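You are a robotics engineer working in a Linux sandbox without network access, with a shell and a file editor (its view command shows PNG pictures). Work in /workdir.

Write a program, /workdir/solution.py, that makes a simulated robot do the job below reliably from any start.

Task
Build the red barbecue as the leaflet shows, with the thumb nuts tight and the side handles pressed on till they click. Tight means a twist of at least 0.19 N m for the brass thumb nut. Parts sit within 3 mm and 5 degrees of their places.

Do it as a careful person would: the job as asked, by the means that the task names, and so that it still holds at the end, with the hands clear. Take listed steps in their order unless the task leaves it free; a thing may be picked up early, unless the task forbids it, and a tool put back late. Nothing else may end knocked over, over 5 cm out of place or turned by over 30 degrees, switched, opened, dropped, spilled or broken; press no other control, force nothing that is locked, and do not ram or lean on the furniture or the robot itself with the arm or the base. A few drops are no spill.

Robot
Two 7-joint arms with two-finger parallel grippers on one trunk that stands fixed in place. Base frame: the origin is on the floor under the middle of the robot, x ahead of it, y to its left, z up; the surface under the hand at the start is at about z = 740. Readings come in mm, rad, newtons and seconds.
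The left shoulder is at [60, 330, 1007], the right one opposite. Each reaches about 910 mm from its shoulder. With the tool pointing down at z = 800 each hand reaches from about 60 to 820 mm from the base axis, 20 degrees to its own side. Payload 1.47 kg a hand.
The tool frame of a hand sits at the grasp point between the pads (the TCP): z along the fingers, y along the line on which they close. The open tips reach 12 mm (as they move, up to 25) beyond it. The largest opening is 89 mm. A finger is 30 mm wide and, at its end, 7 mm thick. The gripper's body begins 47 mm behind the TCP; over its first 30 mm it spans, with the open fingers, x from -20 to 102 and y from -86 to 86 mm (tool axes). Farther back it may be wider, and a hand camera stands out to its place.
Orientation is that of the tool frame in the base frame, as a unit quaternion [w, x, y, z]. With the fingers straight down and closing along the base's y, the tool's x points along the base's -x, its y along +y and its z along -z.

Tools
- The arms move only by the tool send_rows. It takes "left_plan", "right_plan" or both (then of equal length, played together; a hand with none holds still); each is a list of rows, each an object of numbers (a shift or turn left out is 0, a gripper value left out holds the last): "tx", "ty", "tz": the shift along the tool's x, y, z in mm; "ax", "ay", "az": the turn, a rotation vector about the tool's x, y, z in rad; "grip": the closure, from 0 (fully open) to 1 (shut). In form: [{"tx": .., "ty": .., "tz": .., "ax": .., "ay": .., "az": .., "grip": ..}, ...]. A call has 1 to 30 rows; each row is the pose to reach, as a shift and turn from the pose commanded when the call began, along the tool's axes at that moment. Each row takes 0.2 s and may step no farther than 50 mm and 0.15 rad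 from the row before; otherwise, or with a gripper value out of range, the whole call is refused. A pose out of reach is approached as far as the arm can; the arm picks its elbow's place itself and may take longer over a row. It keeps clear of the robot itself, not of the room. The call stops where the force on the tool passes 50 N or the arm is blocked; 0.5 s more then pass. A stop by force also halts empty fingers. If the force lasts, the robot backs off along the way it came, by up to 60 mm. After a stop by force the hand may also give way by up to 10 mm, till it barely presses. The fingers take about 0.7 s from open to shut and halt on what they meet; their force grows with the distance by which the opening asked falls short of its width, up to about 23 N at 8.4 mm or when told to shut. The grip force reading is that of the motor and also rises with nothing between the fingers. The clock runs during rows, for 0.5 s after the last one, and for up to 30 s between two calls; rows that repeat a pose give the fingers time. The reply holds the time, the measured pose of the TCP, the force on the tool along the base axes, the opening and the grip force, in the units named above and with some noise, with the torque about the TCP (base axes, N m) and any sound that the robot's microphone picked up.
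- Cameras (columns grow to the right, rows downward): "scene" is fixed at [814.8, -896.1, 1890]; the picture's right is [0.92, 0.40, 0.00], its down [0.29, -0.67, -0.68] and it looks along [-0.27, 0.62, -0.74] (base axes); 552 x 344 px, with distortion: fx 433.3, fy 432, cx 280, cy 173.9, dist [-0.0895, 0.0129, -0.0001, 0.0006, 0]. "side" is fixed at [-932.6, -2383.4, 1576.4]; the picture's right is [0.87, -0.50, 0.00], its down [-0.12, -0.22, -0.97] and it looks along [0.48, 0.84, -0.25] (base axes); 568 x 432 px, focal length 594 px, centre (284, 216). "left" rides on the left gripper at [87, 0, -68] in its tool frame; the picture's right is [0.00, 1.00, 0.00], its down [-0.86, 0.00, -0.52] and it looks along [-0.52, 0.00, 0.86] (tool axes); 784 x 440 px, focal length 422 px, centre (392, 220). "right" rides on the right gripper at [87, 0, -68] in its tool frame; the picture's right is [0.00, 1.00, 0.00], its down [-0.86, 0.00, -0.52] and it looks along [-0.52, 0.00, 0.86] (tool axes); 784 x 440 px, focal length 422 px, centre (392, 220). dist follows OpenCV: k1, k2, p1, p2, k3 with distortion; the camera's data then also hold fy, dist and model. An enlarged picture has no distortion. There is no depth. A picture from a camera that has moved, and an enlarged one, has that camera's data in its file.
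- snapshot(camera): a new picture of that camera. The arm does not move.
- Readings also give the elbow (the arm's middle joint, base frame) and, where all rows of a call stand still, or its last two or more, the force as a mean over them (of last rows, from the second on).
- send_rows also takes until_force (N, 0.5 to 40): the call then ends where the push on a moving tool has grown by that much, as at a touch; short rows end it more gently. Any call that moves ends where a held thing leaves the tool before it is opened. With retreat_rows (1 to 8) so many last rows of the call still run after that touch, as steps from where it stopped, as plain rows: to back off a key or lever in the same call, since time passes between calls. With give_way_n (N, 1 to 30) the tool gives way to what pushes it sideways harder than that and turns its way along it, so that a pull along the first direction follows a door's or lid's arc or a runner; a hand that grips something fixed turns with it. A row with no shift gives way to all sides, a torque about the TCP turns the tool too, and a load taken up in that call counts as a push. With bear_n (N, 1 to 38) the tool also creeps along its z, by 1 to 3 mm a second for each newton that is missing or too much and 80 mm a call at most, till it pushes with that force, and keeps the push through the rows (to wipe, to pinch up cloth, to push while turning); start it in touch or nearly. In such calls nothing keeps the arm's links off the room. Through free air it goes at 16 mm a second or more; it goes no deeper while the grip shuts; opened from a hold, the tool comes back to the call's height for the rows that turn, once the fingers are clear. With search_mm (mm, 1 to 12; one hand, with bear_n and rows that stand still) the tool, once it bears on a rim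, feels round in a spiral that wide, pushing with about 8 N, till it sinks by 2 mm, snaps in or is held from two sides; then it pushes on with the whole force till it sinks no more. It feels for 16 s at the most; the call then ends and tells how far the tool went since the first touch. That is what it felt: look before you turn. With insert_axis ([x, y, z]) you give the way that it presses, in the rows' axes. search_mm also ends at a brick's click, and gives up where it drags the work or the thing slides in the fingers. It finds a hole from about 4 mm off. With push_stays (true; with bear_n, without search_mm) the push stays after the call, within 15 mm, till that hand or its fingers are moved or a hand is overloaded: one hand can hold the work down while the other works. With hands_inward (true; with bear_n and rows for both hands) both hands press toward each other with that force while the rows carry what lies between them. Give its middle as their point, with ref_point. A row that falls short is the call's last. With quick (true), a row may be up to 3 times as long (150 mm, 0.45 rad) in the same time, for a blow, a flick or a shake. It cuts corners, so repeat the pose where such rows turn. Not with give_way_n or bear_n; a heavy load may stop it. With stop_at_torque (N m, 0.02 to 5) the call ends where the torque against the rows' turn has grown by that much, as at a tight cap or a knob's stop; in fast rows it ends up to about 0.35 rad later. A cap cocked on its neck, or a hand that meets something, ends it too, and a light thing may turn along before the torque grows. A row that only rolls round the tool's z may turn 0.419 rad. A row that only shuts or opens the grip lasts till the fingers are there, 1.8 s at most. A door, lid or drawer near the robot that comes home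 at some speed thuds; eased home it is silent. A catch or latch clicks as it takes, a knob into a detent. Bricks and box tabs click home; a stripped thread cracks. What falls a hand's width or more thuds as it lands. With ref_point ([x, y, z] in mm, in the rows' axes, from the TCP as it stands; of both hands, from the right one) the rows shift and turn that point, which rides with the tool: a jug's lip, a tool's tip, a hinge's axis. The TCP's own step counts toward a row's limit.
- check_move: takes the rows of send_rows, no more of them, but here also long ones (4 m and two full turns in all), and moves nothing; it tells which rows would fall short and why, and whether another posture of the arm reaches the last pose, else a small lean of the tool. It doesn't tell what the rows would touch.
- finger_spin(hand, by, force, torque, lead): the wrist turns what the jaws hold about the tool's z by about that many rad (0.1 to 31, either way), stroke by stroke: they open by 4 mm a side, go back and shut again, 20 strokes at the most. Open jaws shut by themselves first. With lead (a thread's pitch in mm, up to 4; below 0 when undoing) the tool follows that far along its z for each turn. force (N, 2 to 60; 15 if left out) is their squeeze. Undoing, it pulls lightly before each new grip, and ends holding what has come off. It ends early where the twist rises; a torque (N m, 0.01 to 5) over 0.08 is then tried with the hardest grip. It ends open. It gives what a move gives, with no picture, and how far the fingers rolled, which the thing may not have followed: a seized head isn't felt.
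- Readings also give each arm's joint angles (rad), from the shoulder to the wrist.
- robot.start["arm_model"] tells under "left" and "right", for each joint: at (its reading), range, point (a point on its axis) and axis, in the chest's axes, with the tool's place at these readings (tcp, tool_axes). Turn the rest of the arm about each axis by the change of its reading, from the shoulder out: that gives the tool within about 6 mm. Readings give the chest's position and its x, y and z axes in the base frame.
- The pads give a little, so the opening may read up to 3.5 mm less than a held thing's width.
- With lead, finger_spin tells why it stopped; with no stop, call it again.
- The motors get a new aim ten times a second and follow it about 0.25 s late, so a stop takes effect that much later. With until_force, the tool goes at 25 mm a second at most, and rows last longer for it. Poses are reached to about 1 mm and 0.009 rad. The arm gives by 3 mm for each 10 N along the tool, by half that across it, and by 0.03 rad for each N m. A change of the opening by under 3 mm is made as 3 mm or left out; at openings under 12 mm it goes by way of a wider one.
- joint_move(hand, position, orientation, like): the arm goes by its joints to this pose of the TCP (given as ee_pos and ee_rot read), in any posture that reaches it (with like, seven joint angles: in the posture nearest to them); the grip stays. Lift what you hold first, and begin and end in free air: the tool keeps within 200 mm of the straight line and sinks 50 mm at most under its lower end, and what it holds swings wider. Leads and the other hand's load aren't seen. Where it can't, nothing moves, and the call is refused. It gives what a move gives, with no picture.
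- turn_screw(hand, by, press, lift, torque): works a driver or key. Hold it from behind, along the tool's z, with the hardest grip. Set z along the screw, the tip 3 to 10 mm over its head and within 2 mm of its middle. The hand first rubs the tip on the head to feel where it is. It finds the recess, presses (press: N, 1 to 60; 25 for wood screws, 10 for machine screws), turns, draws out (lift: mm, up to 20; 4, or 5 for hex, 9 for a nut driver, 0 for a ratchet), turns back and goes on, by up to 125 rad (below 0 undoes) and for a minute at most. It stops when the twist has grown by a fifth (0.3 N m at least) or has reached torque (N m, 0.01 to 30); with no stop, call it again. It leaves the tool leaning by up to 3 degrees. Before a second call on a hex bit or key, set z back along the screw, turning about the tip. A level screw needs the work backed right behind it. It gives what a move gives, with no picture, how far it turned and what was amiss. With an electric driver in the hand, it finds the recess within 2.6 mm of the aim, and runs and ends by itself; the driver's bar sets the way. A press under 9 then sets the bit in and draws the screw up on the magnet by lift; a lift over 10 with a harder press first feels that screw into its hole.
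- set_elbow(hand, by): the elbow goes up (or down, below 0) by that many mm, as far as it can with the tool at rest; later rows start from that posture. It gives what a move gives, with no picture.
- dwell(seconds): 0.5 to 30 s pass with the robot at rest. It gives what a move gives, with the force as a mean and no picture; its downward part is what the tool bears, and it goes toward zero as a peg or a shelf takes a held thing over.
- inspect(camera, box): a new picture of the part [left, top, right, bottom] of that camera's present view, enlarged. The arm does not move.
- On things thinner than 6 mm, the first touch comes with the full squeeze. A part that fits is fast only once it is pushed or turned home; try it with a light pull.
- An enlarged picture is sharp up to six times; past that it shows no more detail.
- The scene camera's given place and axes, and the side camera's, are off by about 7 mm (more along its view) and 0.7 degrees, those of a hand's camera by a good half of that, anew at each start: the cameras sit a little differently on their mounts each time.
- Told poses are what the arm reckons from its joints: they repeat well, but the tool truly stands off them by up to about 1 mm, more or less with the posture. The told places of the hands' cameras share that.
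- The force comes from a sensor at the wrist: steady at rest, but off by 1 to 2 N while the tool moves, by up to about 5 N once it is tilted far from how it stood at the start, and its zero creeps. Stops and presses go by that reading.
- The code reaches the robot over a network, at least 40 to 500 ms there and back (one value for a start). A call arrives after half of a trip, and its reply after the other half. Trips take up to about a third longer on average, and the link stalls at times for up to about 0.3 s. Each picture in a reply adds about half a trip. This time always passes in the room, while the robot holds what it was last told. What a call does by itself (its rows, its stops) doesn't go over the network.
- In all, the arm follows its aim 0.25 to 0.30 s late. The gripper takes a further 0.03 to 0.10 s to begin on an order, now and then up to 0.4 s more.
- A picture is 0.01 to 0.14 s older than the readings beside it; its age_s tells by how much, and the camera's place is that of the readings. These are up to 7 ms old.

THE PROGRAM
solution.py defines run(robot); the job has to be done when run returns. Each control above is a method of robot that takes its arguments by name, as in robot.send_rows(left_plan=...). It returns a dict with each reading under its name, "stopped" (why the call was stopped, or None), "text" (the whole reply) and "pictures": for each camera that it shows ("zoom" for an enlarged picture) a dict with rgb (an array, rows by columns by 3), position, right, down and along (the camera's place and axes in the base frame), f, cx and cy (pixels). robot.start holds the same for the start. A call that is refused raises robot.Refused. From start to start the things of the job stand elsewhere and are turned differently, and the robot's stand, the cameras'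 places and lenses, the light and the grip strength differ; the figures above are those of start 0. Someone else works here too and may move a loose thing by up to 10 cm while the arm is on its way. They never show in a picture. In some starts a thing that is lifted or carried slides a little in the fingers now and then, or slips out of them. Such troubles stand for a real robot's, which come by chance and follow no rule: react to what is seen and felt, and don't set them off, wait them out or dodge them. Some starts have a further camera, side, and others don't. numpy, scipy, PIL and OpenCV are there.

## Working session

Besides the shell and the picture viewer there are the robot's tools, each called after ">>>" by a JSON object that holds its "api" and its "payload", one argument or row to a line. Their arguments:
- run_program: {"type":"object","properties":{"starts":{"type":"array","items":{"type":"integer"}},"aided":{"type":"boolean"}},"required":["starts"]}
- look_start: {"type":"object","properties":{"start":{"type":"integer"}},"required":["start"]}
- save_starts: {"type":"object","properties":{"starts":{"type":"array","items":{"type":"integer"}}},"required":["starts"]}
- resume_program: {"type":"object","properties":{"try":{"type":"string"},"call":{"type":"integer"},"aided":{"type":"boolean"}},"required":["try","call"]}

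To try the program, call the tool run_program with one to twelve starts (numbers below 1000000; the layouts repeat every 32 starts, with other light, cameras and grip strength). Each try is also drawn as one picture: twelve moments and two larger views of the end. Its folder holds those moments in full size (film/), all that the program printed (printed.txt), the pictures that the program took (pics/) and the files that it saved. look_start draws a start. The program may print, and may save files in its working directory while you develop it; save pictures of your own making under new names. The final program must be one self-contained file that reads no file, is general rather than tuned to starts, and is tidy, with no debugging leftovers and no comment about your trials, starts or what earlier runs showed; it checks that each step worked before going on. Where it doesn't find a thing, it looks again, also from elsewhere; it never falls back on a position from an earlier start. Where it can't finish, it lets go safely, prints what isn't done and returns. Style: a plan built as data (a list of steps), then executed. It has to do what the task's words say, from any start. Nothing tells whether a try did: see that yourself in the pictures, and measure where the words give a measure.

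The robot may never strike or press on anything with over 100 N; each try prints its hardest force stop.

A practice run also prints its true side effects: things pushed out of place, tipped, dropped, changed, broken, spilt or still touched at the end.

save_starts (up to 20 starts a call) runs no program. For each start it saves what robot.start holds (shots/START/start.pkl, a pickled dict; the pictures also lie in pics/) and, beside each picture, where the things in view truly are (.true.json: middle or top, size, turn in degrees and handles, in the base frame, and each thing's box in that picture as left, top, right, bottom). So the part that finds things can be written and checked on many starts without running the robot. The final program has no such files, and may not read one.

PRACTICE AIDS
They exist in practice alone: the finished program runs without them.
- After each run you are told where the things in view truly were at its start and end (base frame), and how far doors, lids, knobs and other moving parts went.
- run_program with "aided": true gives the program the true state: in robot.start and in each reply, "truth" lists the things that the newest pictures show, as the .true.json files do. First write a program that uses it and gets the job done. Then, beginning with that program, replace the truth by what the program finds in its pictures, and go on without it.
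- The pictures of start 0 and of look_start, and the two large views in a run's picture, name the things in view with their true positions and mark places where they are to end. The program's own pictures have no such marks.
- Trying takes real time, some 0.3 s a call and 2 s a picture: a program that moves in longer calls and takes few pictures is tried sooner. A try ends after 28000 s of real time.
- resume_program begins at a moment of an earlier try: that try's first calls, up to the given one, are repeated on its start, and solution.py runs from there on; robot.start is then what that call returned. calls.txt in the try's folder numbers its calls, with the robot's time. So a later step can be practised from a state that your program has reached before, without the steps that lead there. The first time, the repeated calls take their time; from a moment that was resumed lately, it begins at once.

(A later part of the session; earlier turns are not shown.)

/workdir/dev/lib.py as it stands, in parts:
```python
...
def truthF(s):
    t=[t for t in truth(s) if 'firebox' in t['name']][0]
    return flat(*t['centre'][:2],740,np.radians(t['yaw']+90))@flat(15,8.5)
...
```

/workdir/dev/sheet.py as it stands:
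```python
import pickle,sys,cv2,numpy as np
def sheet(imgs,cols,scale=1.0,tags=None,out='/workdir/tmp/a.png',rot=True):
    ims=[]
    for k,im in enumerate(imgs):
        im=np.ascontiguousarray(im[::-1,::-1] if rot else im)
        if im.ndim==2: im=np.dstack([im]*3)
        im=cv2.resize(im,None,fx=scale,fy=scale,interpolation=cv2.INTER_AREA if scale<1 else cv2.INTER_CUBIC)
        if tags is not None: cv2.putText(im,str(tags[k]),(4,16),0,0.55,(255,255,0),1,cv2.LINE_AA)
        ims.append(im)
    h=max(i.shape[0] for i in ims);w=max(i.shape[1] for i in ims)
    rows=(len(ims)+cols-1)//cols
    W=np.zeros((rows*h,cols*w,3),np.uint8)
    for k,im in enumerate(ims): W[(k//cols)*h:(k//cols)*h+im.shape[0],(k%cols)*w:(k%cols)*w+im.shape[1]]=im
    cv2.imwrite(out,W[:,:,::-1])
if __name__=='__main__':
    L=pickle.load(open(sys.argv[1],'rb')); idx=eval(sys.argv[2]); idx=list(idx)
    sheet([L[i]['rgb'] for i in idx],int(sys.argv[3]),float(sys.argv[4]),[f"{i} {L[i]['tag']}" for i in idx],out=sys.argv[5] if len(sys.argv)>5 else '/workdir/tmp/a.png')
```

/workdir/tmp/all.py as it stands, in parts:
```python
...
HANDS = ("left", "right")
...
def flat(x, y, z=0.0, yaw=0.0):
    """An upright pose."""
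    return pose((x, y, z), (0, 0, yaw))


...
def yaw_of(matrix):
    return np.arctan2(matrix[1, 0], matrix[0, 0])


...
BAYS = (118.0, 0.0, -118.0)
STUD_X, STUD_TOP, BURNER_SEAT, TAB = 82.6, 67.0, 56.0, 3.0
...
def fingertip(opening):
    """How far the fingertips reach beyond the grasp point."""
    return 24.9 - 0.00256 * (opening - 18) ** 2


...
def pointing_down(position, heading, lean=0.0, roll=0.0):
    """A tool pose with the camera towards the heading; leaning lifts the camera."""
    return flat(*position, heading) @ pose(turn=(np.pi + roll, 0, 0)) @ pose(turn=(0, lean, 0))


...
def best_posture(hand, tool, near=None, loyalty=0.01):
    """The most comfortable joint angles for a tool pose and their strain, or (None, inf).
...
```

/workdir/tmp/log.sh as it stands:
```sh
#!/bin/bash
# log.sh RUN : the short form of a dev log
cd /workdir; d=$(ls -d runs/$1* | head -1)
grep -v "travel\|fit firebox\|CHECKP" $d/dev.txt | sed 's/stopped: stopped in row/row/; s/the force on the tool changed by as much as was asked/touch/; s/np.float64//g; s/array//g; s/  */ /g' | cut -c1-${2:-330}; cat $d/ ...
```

View /workdir/start0/pics/000_scene.png

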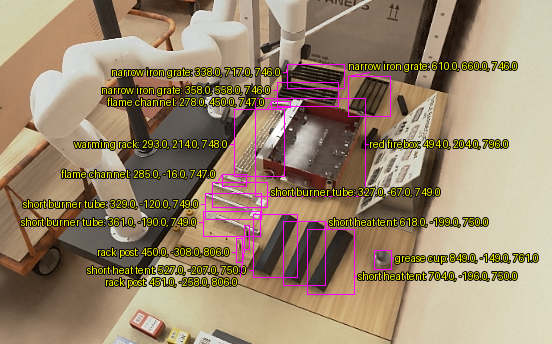

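```bash
cd /workdir; ls runs; ls runs/024_start65 runs/024_start65/film; tmp/log.sh 024 260 | head -90; cat dev/lib.py; cat tmp/plan32.py
```

```text
003_start0
004_start0
005_start0
006_start32
007_start64
007_start65
007_start66
007_start67
007_start68
007_start69
007_start70
007_start71
007_start72
007_start73
007_start74
007_start75
008_start65
009_start65
010_start65
011_start0
011_start32
012_start65
013_start65
014_start101
014_start102
014_start103
014_start96
014_start97
014_start98
015_start65
016_start65
017_start65
018_start65
019_start65
020_start65
021_start65
022_start65
023_start65
024_start65
025_start0
026_start0
027_start65
runs/024_start65:
calls.txt
ck.pkl
dev.txt
film
film.png
pics
printed.txt
solution.py
state.pkl

runs/024_start65/film:
00_171s.png
01_181s.png
02_202s.png
03_219s.png
04_232s.png
05_261s.png
06_275s.png
07_307s.png
08_324s.png
09_343s.png
10_381s.png
11_383s.png
[112] resumed 017_start65 3 172.8 171.1
[112] === STEP 6 left flame channel
[112] WAY left cost 0.59 lean 0.00 from [337. 201. 741.] to [614. 48. 799.] direct
[116] fit flame channel [116] match 0.82 moved [ 1.3 0.2 -0.5 0.1 0.1 -0.7]
[120] took F [ 0.2 0.1 -0.4] T [-0.01 0.05 0. ] w 12.8
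[127] fit flame channel [125, 127] match 0.55 moved [-1. -0.2 1. 15.9 30. 9.6]
[127] fit - [125, 127] match 0.69 moved [ 0.4 0.3 -0.2 -16.4 -29.4 -11.1]
[129] lowered: height -0.8 off [ 0.1 0.1 -0.8 -0.7 -0.4 -0.1] F [-1.2 0.5 3.1] T [0.05 0.02 0.01] w 12.8
[136] fit flame channel [132, 136] match 0.64 moved [ 0.1 -0.2 -0.9 27.7 13.8 3.8]
[136] fit - [132, 136] match 0.74 moved [ -0. 0. 0.1 -21.2 -54.2 -3.6]
[136] RESULT left flame channel [ 0.2 0.4 -0.7 40.6 4.4 0.8]
[136] === STEP 7 right flame channel
[136] WAY left cost 2.25 lean 0.90 from [ 391. -103. 741.] to [620. -70. 799.] direct
[144] fit flame channel [144] match 0.88 moved [ 1.5 -0.7 0.1 -0.3 0.1 5.8]
[148] took F [ 0.5 0.1 -0.4] T [-0.01 0.05 0.06] w 13.3
[157] fit flame channel [155, 157] match 0.44 moved [ -1.6 -0.9 0. -57.2 24.7 -18.4]
[157] fit - [155, 157] match 0.77 moved [ 0.6 0.6 -1.3 46.4 10.6 16.9]
[159] lowered: height -1.2 off [ 0.7 0.1 -1.2 -2.7 -5.2 -2.9] F [-0.8 0.1 2.4] T [-0.17 0.03 0. ] w 13.3
[164] fit flame channel [162, 164] match 0.40 moved [ -1.5 -2. 0.3 6.7 287.4 12. ]
[164] fit - [162, 164] match 0.76 moved [ 1.9 1.5 -0.8 -7.1 -282.7 -14.2]
[164] RESULT right flame channel [ 0.5 0.3 -0.5 -4.7 0.2 -2.2]
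[164] === STEP 8 left heat tent
[164] WAY right cost 0.31 lean 0.00 from [ 680. -477. 741.] to [599. 106. 821.] direct
[167] fit heat tent [167] match 0.88 moved [ 0.7 0.3 0.2 -0.1 -1.1 -2. ]
[171] took F [ 0.3 0.3 -0.9] T [-0.04 0.03 -0.02] w 53.9
[179] fit heat tent [177, 179] match 0.69 moved [ 1.5 1.2 0.1 -9.2 -1.2 -0.1]
[179] fit - [177, 179] match 0.77 moved [-0.4 -0.4 -0.1 10.4 4.2 -2. ]
[181] send_rows row 16 (right hand): touch | 
[181] lowered: height 0.3 off [ 0.4 0.1 0.3 -2.7 -0.9 -1.1] F [-0.2 -0.4 0.9] T [-0.03 -0.17 -0.04] w 53.9
[186] fit heat tent [184, 186] match 0.66 moved [ 0.5 0.8 0.9 -20.9 1.5 -2.4]
[186] fit - [184, 186] match 0.76 moved [-0. -0.5 -0.5 16.5 0. 1.2]
[186] RESULT left heat tent [ 0.5 0.2 0.3 -4.3 1.8 -1.2]
[186] === STEP 9 middle heat tent
[186] WAY right cost 0.02 lean -0.00 from [ 587. -491. 741.] to [605. -12. 821.] direct
[190] fit heat tent [190] match 0.86 moved [ 1.1 -0.4 0.2 -0.1 -1.1 -1.7]
[194] took F [ 0.1 0.6 -0.7] T [-0.1 0. -0.02] w 53.9
[200] fit heat tent [198, 200] match 0.57 moved [ -0.1 1.3 0.5 -15.6 -0.1 0.2]
[200] fit - [198, 200] match 0.71 moved [-0.1 -0.6 -0.4 16.1 0.1 1.9]
[202] send_rows row 16 (right hand): touch | 
[202] lowered: height 0.4 off [ 0.2 -0.1 0.4 -1.6 -1.9 -0.8] F [-0.1 0.2 0.2] T [-0.06 -0.06 -0.02] w 53.9
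[207] fit heat tent [205, 207] match 0.56 moved [ -0.5 0.1 0.3 -24.5 -1.6 -1.2]
[207] fit - [205, 207] match 0.69 moved [ 0.8 -0.4 0. 19.6 1.7 1.6]
[207] RESULT middle heat tent [ 0.2 -0.3 0.3 -4.9 0.3 0.4]
[207] === STEP 10 right heat tent
[207] WAY right cost 1.43 lean 0.79 from [ 843. -481. 741.] to [ 611. -130. 821.] direct
[212] fit heat tent [212] match 0.77 moved [ 0.5 -0.4 0.4 -2.8 -2.7 -0.1]
[216] took F [ 1.6 1.2 -0.5] T [-0.21 0.22 0.02] w 53.9
[224] fit heat tent [222, 224] match 0.61 moved [ 0. 0.9 0.6 -25.2 -18.5 0.1]
[224] fit - [222, 224] match 0.73 moved [-0.4 0.2 1. 10.4 9.2 -2.7]
[226] send_rows row 15 (right hand): touch | 
[226] lowered: height 1.2 off [ 0. 0.5 1.2 1.7 -1.8 -0.9] F [0.3 0.2 0.2] T [-0.05 -0.07 -0.01] w 53.9
[231] fit heat tent [229, 231] match 0.50 moved [ -1.9 0. 0.3 -41.4 -11.7 3.1]
[231] fit - [229, 231] match 0.72 moved [ 1.3 0.3 0.1 34.9 10.3 -3.6]
[231] RESULT right heat tent [-0.5 0.3 0.4 -6.6 -1.1 -0.5]
[231] === STEP 11 right grate
[231] WAY left cost 0.59 lean -0.19 from [385. 309. 741.] to [ 611. -130. 845.] direct
[235] fit grate [235] match 0.15 moved [-7.1 -1.2 -0.8 1.7 -6.5 41.6]
[235] Traceback (most recent call last):
 File "solution.py", line 1696, in run
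 if b.mount(st, PLAN[k + 1:]): break
 ~~~~~~~^^^^^^^^^^^^^^^^^^
 File "solution.py", line 1560, in mount
 self.take(way)
 ~~~~~~~~~^^^^^
 File "solution.py", line 1656, in new
 r = old(self, *a, **k); after(self, r, *a, **k); return r
 File "solution.py", line 1411, in take
 raise Trouble(f"the {kind.name} isn't where it was")
<run_path>.Trouble: the grate isn't where it was

import pickle,json,glob,os,sys,time
exec(compile(''.join(open(f).read() for f in sorted(glob.glob('/workdir/src/*.py'))),'/workdir/tmp/all.py','exec'))
open('/workdir/tmp/all.py','w').write(''.join(open(f).read() for f in sorted(glob.glob('/workdir/src/*.py'))))
sys.path.insert(0,'/workdir/dev')
from sheet import sheet
np.set_printoptions(suppress=True,linewidth=200,precision=2)
def truth(s): return json.load(open(f'/workdir/shots/{s%32}/pics/000_scene.true.json'))['things']
def truthF(s):
    t=[t for t in truth(s) if 'firebox' in t['name']][0]
    return flat(*t['centre'][:2],740,np.radians(t['yaw']+90))@flat(15,8.5)
def logviews(run,mounts=None):
    L=pickle.load(open(f'/workdir/runs/{run}/log.pkl','rb'))
    return [View(p,p['hand'],p['reading'][p['hand']+'_gripper_width'] if 'reading' in p else 88,np.eye(4) if mounts is None else mounts[p['hand']]) for p in L]
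def draw(view,things,blockers=(),scale=1,im=None,col=(0,255,0)):
    if im is None: im=cv2.resize(view.rgb,None,fx=scale,fy=scale,interpolation=cv2.INTER_CUBIC)
    for t in things:
        P,T=visible_edges(t,view,[b for b in blockers if b is not t],5000)
        for u,v in zip(view.pixels(P-T*.3),view.pixels(P+T*.3)):
            cv2.line(im,tuple((((u+.5)*scale-.5)*16).astype(int)),tuple((((v+.5)*scale-.5)*16).astype(int)),col,1,cv2.LINE_AA,4)
    return im
def tw(M): return twist_of(M)*[1,1,1,1e3,1e3,1e3]
def load_run(run):
    """state and views (dict by my call number) of a run"""
    d=glob.glob(f'/workdir/runs/{run}*')[0]; S=pickle.load(open(d+'/state.pkl','rb'))
    fs=[f for f in sorted(glob.glob(d+'/pics/*.png'),key=lambda f:int(os.path.basename(f).split('_')[0])) if not os.path.basename(f).startswith('000')]
    fs=fs[len(fs)-len(S['views']):]
    class Lazy(dict):
        def __missing__(self,n):
            k=[v['n'] for v in S['views']].index(n); v=S['views'][k]; T=v['told']
            pic=dict(rgb=np.ascontiguousarray(cv2.imread(fs[k])[:,:,::-1]),position=T[:3,3],right=T[:3,0],down=T[:3,1],along=T[:3,2],f=v['focal'],cx=v['centre'][0]+.5,cy=v['centre'][1]+.5)
            w=View(pic,v['hand'],S['mounts'][v['hand']],[Thing(gripper_model(round(v['opening']),False),v.get('tool',T@inverse(CAMERA_IN_TOOL)))]+([Thing(gripper_model(round(v['other'][1]),True),v['other'][0])] if 'other' in v else [])); w.n=n; w.file=fs[k]; self[n]=w; return w
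    S['ns']=[v['n'] for v in S['views']]
    return S,Lazy()
import sys; sys.path.insert(0,'/workdir/dev')
from lib import *
from mock import Mock
KT={'burner':BURNER,'tent':TENT,'grate':GRATE,'channel':CHANNEL,'post':POST,'rack':RACK,'cup':CUP}
def bench(s):
    b=Planner(Mock())
    if isinstance(s,str):
        S,W=load_run(s); K={k.name:k for k in KINDS}
        b.firebox=Thing(FIREBOX,S['firebox']); b.table=Thing(TABLE,S['table']); b.leaflet=Thing(LEAFLET,S['leaflet']); b.board=Thing(BOARD,S['board']); b.parts=[Part(K[n].model,T,K[n],m) for n,T,m in S['parts']]; return b
    Fb=truthF(s); b.firebox=Thing(FIREBOX,Fb); T=truth(s); posts=[]
    for t in T:
        k=next((K for n,K in KT.items() if n in t['name']),None)
        if k is None: continue
        yaw=np.radians(t['yaw']+(0 if k in (CHANNEL,RACK) else 90)); mid=(k.model.low+k.model.high)/2*(1,1,0)
        b.parts.append(Part(k.model,flat(*t['centre'][:2],744 if k is POST else 740,yaw)@pose(-mid),k))
    b.table=Thing(TABLE,flat(Fb[0,3]+25,Fb[1,3],740)); b.leaflet=Thing(LEAFLET,b.table.pose@flat(140,0))
    return b
if __name__=='__main__':
  for s in sys.argv[1:]:
    b=bench(s if '_' in s else int(s)); line=[]; t00=time.time()
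    for k,st in enumerate(PLAN):
        if st.kind in (NUT,HANDLE) and '_' not in s: continue
        goal=b.firebox.pose@st.seat; t0=time.time(); out=''; hard=False
        for leg in range(4):
            parts=sorted((p for p in b.parts if p.kind is st.kind and not p.mounted),key=lambda part: -part.middle()[1] * st.seat[1, 3])
            halts=[b.firebox.pose@o.seat for o in PLAN[k+1:] if o.kind is st.kind and not o.fastening]
            try: w,direct=b.next_way(parts,goal,st.fastening=='screw',halts)
            except (Trouble,IndexError) as e:
                out+=' FAIL'+str([carry(inverse(b.firebox.pose),p.middle())[:2].round() for p in parts]); hard=True
                if parts: parts[0].pose=goal; parts[0].mounted=True
                break
            T=w.start@w.hold; out+=f' {w.hand[0]}{w.cost:.1f}/{np.arcsin(T[2,0]):.1f}'+(f' drag {(w.end-w.start)[:2,3].round()}' if w.dragged else '' if direct else f' via {w.end[:3,3].round()}'); hard|=w.cost>2.5 or not direct
            w.part.pose=w.end
            if direct: w.part.mounted=True; break
        if hard: line.append(st.name+out+' (%.0fs)'%(time.time()-t0))
    print(s,'%.0fs'%(time.time()-t00),' | '.join(line),flush=True)
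```

```bash
cd /workdir; tmp/log.sh 017 240 | grep -v "fit -" | tail -32; echo ======; tmp/log.sh 019 200 | head -30; cat dev/x_nut2.py | head -60
```

```text
[142] fit thumb nut [142] match 0.82 moved [ 1.7 0.1 -0.4 -0.3 -0.9 -1.9]
[146] took F [ 0.2 -0.2 -0.8] T [0.03 0.05 0.01] w 24.4
[152] fit thumb nut [150, 152] match 0.67 moved [-1.6 -0.4 -1.1 9.7 64.1 -3.7]
[154] send_rows row 7 (left hand): touch | 
[154] lowered: height 8.0 off [-0.2 0. 8. 3.1 0.7 3.1] F [-0.4 0.1 -0.5] T [-0.02 0. 0.01] w 24.4
[155] finger_spin stopped: the grip shut on nothing | fingers rolled: 3.491 / strokes: 2 / stopped: the grip shut on nothing
[161] fit thumb nut [158, 161] match 0.68 moved [ 0.6 -0.2 -7.8 -4.5 51.1 -3.9]
[161] RESULT left thumb nut [ 0.6 -0.2 6.7 13.2 30.6 -127. ]
[161] === STEP 4 middle thumb nut
[161] WAY right cost 1.02 lean 0.00 from [ 260. -549. 741.] to [688. -8. 798.] direct
[165] fit_nut match 0.77 [ 259.4 -548.6 741.4] tilt 0.02
[165] WAY right cost 1.01 lean 0.01 from [ 259. -549. 741.] to [688. -8. 798.] direct
[168] fit thumb nut [168] match 0.77 moved [ 0.1 -0.1 -0.9 -0.3 0.2 -4.7]
[172] took F [0.3 0.7 0.2] T [-0.12 0.03 -0.02] w 24.9
[180] fit thumb nut [178, 180] match 0.71 moved [-0. 1.2 0.3 -8.3 30.7 -1.1]
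[182] send_rows row 7 (right hand): touch | 
[182] lowered: height 7.3 off [-0.4 0.2 7.3 0.7 2.5 -3.8] F [-0.3 -0.3 0.3] T [-0.05 -0.02 -0.03] w 24.4
[183] finger_spin stopped: the grip shut on nothing | fingers rolled: 2.461 / strokes: 3 / stopped: the grip shut on nothing
[188] fit thumb nut [186, 188] match 0.19 moved [ -0.5 2.7 4.9 -206.3 161.7 21.5]
[188] RESULT middle thumb nut [ -4.1 3.7 12.8 -53.6 253.6 -8.1]
[188] === STEP 5 right thumb nut
[188] WAY right cost 0.71 lean 0.00 from [ 360. -570. 755.] to [ 694. -126. 798.] direct
[193] fit_nut match 0.77 [ 359.3 -570. 755.6] tilt 0.04
[193] WAY right cost 0.69 lean -0.01 from [ 359. -570. 756.] to [ 694. -126. 798.] direct
[196] fit thumb nut [196] match 0.76 moved [ 0.6 0.4 -0.4 0.5 0. -1.4]
[200] took F [ 0.1 0. -0.2] T [ 0. 0. -0.04] w 25.2
[206] fit thumb nut [204, 206] match 0.72 moved [ 0.1 1.3 -0.5 39.1 2.9 -2.6]
[208] send_rows row 6 (right hand): touch | 
[208] lowered: height 11.9 off [ 0.5 0.2 11.9 -1.4 -1.2 -3.1] F [ 0.2 -0.2 0.7] T [ 0.02 -0.01 -0.03] w 25.2
[209] finger_spin stopped: the grip shut on nothing | fingers rolled: 2.618 / strokes: 2 / stopped: the grip shut on nothing
[214] fit thumb nut [212, 214] match 0.26 moved [ 2.6 1.6 -1.9 -166.4 -210.9 55.2]
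[214] RESULT right thumb nut [ 3.8 -3.1 9.3 -258.7 -85.4 52.8]
======
[6] sign 1 k 6 0.3 0.7 0.5 2.9 (([1.7, 1.9, 1.3]), (-0.054))
[12] sign -1 k 7 0.5 0.3 0.5 1.7 4.0 (([ 2. , -2.7, 2.2]), (0.089))
[15] stroke 0 turned 0.84 total 0.8 [ 1.3 -2.7 -0.6] 0.027 w 24.9 dt 2.5
[18] fit thumb nut [17, 18] match 0.80 moved [ 0.1 -0.8 -1.8 3. 0.3 2.2]
[18] nut [ 82.9 117.7 64.3 3. 0.2 2.2] open [ 0.5 0.2 -0.6] 0.011
[19] stroke 1 turned 0.84 total 1.7 [-0.8 -1.4 0.2] -0.027 w 24.9 dt 3.2
[21] stroke 2 turned 0.84 total 2.5 [-0.4 -1.1 -0.3] 0.02 w 24.1 dt 2.4
[23] stroke 3 turned 0.84 total 3.4 [-1.4 -1.1 -0.3] -0.017 w 24.9 dt 2.4
[25] stroke 4 turned 0.84 total 4.2 [-1.1 -1.4 0.1] -0.015 w 24.9 dt 2.4
[27] stroke 5 turned 0.84 total 5.0 [ 1.6 -1.9 -0.7] 0.04 w 24.9 dt 2.4
[29] stroke 6 turned 0.84 total 5.9 [ 2. -2.1 -0.4] 0.04 w 24.9 dt 2.5
[31] stroke 7 turned 0.84 total 6.7 [ 2.9 -2.3 -0.4] 0.02 w 24.1 dt 2.5
[33] stroke 8 turned 0.84 total 7.6 [ 1.3 -2.6 -0.4] 0.026 w 24.9 dt 2.6
[36] fit thumb nut [35, 36] match 0.78 moved [ -0.2 0. -1.2 -11.8 -1. -5.4]
[36] nut [ 82.7 117.6 63.2 -8.8 -0.2 -3.1] open [ 0.5 -0. -0.5] 0.012
[37] stroke 9 turned 0.84 total 8.4 [-2.3 -1.2 0.5] 0.027 w 24.9 dt 2.7
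[39] stroke 10 turned 0.84 total 9.3 [ 1.8 -2.2 -0.6] 0.021 w 24.4 dt 2.5
[41] stroke 11 turned 0.84 total 10.1 [-1.3 -1.6 -0.4] 0.006 w 24.9 dt 2.5
[43] stroke 12 turned 0.84 total 10.9 [ 2.1 -2.4 -0.4] 0.022 w 24.4 dt 2.4
[45] stroke 13 turned 0.84 total 11.8 [-0.9 -1.6 -0.2] -0.006 w 24.9 dt 2.4
[47] stroke 14 turned 0.84 total 12.6 [-1.2 -1.6 0. ] -0.004 w 24.9 dt 2.5
[49] stroke 15 turned 0.84 total 13.5 [-1.3 -2. -0.4] 0.02 w 24.4 dt 2.5
[51] stroke 16 turned 0.84 total 14.3 [-1.2 -1.5 -0.7] 0.006 w 24.9 dt 2.5
[54] fit thumb nut [53, 54] match 0.82 moved [ 0.3 0. -1.2 -3.2 -3.6 -2. ]
[54] nut [ 83. 117.6 62. -12.2 -3.6 -5.2] open [-0.2 0. -0.3] -0.001
[55] stroke 17 turned 0.84 total 15.1 [ 1.2 -2.3 -0.5] 0.023 w 24.4 dt 2.8
[57] stroke 18 turned 0.84 total 16.0 [-1.5 -1.2 -0.4] -0.026 w 24.9 dt 2.4
[59] stroke 19 turned 0.84 total 16.8 [-1.2 -1.6 -0.3] -0.013 w 24.9 dt 2.4
[61] stroke 20 turned 0.84 total 17.6 [ 1.7 -2.4 -0.4] 0.022 w 24.4 dt 2.5
[63] stroke 21 turned 0.84 total 18.5 [ 1.7 -2.5 -0.3] 0.024 w 24.9 dt 2.5

def run(robot):
    b = Fitter(robot); S = pickle.load(open('/workdir/runs/017_start65/ck.pkl', 'rb'))[3]; aim = dict(b.aim); restore(b, S); b.aim = aim
    h = 'left'; Fb = b.firebox.pose; _QUIET[0] = False
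    axis = flat(*b.aim[h][:2, 3], 0, yaw_of(Fb))
    nut = [p for p in b.parts if p.kind is NUT][0]; nut.pose = raised(axis, 740 + 66)
    def at(a, tip=69.5, d=9.0): return axis @ flat(0, 0, 0, a) @ pointing_down((-d, 0, 740 + tip + fingertip(24)), 0)
    def wrench():
        f = b.force(h); t = np.array(b.state[h + '_ft_torque']) + np.cross(b.tool(h)[:3, 3] - axis[:3, 3] - (0, 0, 810), f) / 1000
        return (Fb[:3, :3].T @ f).round(1), t[2].round(3)
    b.grip(h, 29); b.move(h, at(0), step=4)
    for sign in (1, -1):
        out = []
        for k in range(3, 9):
            b.send(h, [at(sign * 0.1 * k - sign * 0.2), at(sign * 0.1 * k - sign * 0.1)] + [at(sign * 0.1 * k)] * 2); out.append('%.1f' % np.linalg.norm(wrench()[0]))
            if np.linalg.norm(wrench()[0]) > 2.5: out.append(str(wrench())); break
        say('sign', sign, 'k', k, *out); b.move(h, at(0))
    A = 0.42; total = 0; b.move(h, at(A))
    def rows(poses, grips):
        r = rows_for(b.aim[h], poses)
        for row, g in zip(r, grips): row['grip'] = g
        return r
    op = 1 - 29 / 88.7
    for n in range(70):
        t0 = b.state['time']
        poses = [at(A)] + [at(a) for a in np.linspace(A, -A, 7)[1:]] + [at(-A)]
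        r = b.call('send_rows', left_plan=rows(poses, [1.0] * 8), stop_at_torque=0.12); b.aim[h] = b.tool(h) if r['stopped'] else poses[-1]
        turned = A - wrap(yaw_of(inverse(axis) @ b.tool(h))); total += turned
        say('stroke', n, 'turned %.2f total %.1f' % (turned, total), *wrench(), 'w', b.opening(h), 'dt %.1f' % (b.state['time'] - t0))
        if r['stopped']: break
        poses = [at(-A)] + [at(a) for a in np.linspace(-A, A, 7)[1:]]
        b.call('send_rows', left_plan=rows(poses, [op] * 7)); b.aim[h] = poses[-1]
        if n % 8 == 0:
            views = [b.snap(h), b.snap('right')]; bl = [b.firebox, views[0].gripper()]
            nut.pose = fit(nut, views, bl, (1, 1, 3, .03, .03, .03), (2, 1, .5)).pose; say('nut', tw(inverse(Fb) @ nut.pose).round(1), 'open', *wrench())
    a = yaw_of(inverse(axis) @ b.tool(h))
    for k in range(1, 12):
        b.move(h, at(a - 0.03 * k)); b.call('dwell', seconds=0.5); say('tighten', k, '%.3f' % (a - yaw_of(inverse(axis) @ b.tool(h))), *wrench(), b.opening(h))
        if wrench()[1] > 0.4 or a - 0.03 * k < -A - 0.05: break
    b.grip(h, 29); b.move(h, raised(b.aim[h], 40))
    views = [b.snap(h), b.snap('right')]; nut.pose = fit(nut, views, [b.firebox, views[0].gripper()], (1, 1, 3, .03, .03, .03), (2, 1, .5)).pose; say('nut', tw(inverse(Fb) @ nut.pose).round(1))
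    save_state(b)
```

```bash
cd /workdir; cat > tmp/lean.py <<'E'
import sys; sys.path.insert(0,'/workdir/dev')
from lib import *
for s in range(32):
    F=truthF(s); out=[]
    for y in BAYS:
        best=None
        for lean in np.arange(0,0.4,0.025):
            for hand in HANDS:
                axis=F@flat(STUD_X,y,0)
                st=[best_posture(hand,axis@flat(0,0,0,a)@pointing_down((-8.5,0,69.5+15*np.sin(lean)),0,lean)@flat(0,0,-fingertip(24))) for a in (-.42,0,.42)]
                if all(q is not None for q,_ in st): 
                    c=max(c for _,c in st)
                    if best is None or (best[0]==lean and c<best[2]): best=(lean,hand[0],c)
            if best: break
        out.append('%.3f %s %.2f'%best if best else 'none')
    print(s,F[:2,3].round(),'%.2f'%yaw_of(F),out)
E
python3 tmp/lean.py
```

```text
0 [509. 212.] 0.00 ['0.000 l 0.00', '0.000 l 0.00', '0.000 l 0.01']
1 [606. -14.] 0.05 ['0.000 l 0.01', '0.000 r 0.03', '0.000 r 0.00']
2 [517. 142.] -0.05 ['0.000 l 0.00', '0.000 l 0.01', '0.000 l 0.01']
3 [566.  92.] 0.03 ['0.000 l 0.00', '0.000 l 0.01', '0.000 r 0.01']
4 [569.  74.] 0.00 ['0.000 l 0.00', '0.000 l 0.01', '0.000 r 0.01']
5 [531.  20.] -0.05 ['0.000 l 0.01', '0.000 l 0.01', '0.000 r 0.01']
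6 [569.  83.] -0.02 ['0.000 l 0.00', '0.000 l 0.01', '0.000 r 0.01']
7 [568.  93.] 0.02 ['0.000 l 0.00', '0.000 l 0.01', '0.000 r 0.01']
8 [582. -28.] -0.10 ['0.000 l 0.00', '0.000 r 0.01', '0.000 r 0.01']
9 [594. 114.] -0.10 ['0.000 l 0.00', '0.000 l 0.00', '0.000 l 0.01']
10 [530. 183.] -0.09 ['0.000 l 0.00', '0.000 l 0.00', '0.000 l 0.01']
11 [525.  56.] 0.02 ['0.000 l 0.01', '0.000 l 0.01', '0.000 r 0.01']
12 [562.  88.] -0.02 ['0.000 l 0.00', '0.000 l 0.01', '0.000 r 0.01']
13 [540. 125.] -0.03 ['0.000 l 0.00', '0.000 l 0.01', '0.000 l 0.01']
14 [542. 202.] 0.00 ['0.000 l 0.00', '0.000 l 0.00', '0.000 l 0.01']
15 [545.  87.] 0.05 ['0.000 l 0.00', '0.000 l 0.01', '0.000 r 0.01']
16 [550. 119.] -0.02 ['0.000 l 0.00', '0.000 l 0.01', '0.000 l 0.01']
17 [525. 153.] 0.03 ['0.000 l 0.00', '0.000 l 0.01', '0.000 l 0.01']
18 [594. 146.] 0.07 ['0.000 l 0.00', '0.000 l 0.01', '0.000 l 0.01']
19 [642.  -4.] 0.05 ['0.000 l 0.01', '0.125 r 0.28', '0.000 r 0.01']
20 [519. 224.] 0.00 ['0.000 l 0.00', '0.000 l 0.00', '0.000 l 0.01']
21 [619.  74.] 0.00 ['0.000 l 0.00', '0.000 l 0.01', '0.000 r 0.02']
22 [590.  17.] -0.09 ['0.000 l 0.00', '0.000 l 0.01', '0.000 r 0.01']
23 [554.  52.] 0.02 ['0.000 l 0.01', '0.000 l 0.01', '0.000 r 0.01']
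24 [539.  38.] 0.05 ['0.000 l 0.01', '0.000 l 0.01', '0.000 r 0.01']
25 [546. 112.] 0.03 ['0.000 l 0.00', '0.000 l 0.01', '0.000 r 0.01']
26 [599.  -3.] -0.02 ['0.000 l 0.01', '0.000 r 0.02', '0.000 r 0.01']
27 [524.  27.] 0.05 ['0.000 l 0.01', '0.000 r 0.01', '0.000 r 0.01']
28 [509. 169.] -0.03 ['0.000 l 0.00', '0.000 l 0.00', '0.000 l 0.01']
29 [571.  92.] 0.02 ['0.000 l 0.00', '0.000 l 0.01', '0.000 r 0.01']
30 [574. 100.] -0.03 ['0.000 l 0.00', '0.000 l 0.01', '0.000 l 0.01']
31 [537.  91.] 0.12 ['0.000 l 0.01', '0.000 l 0.01', '0.000 r 0.01']
```

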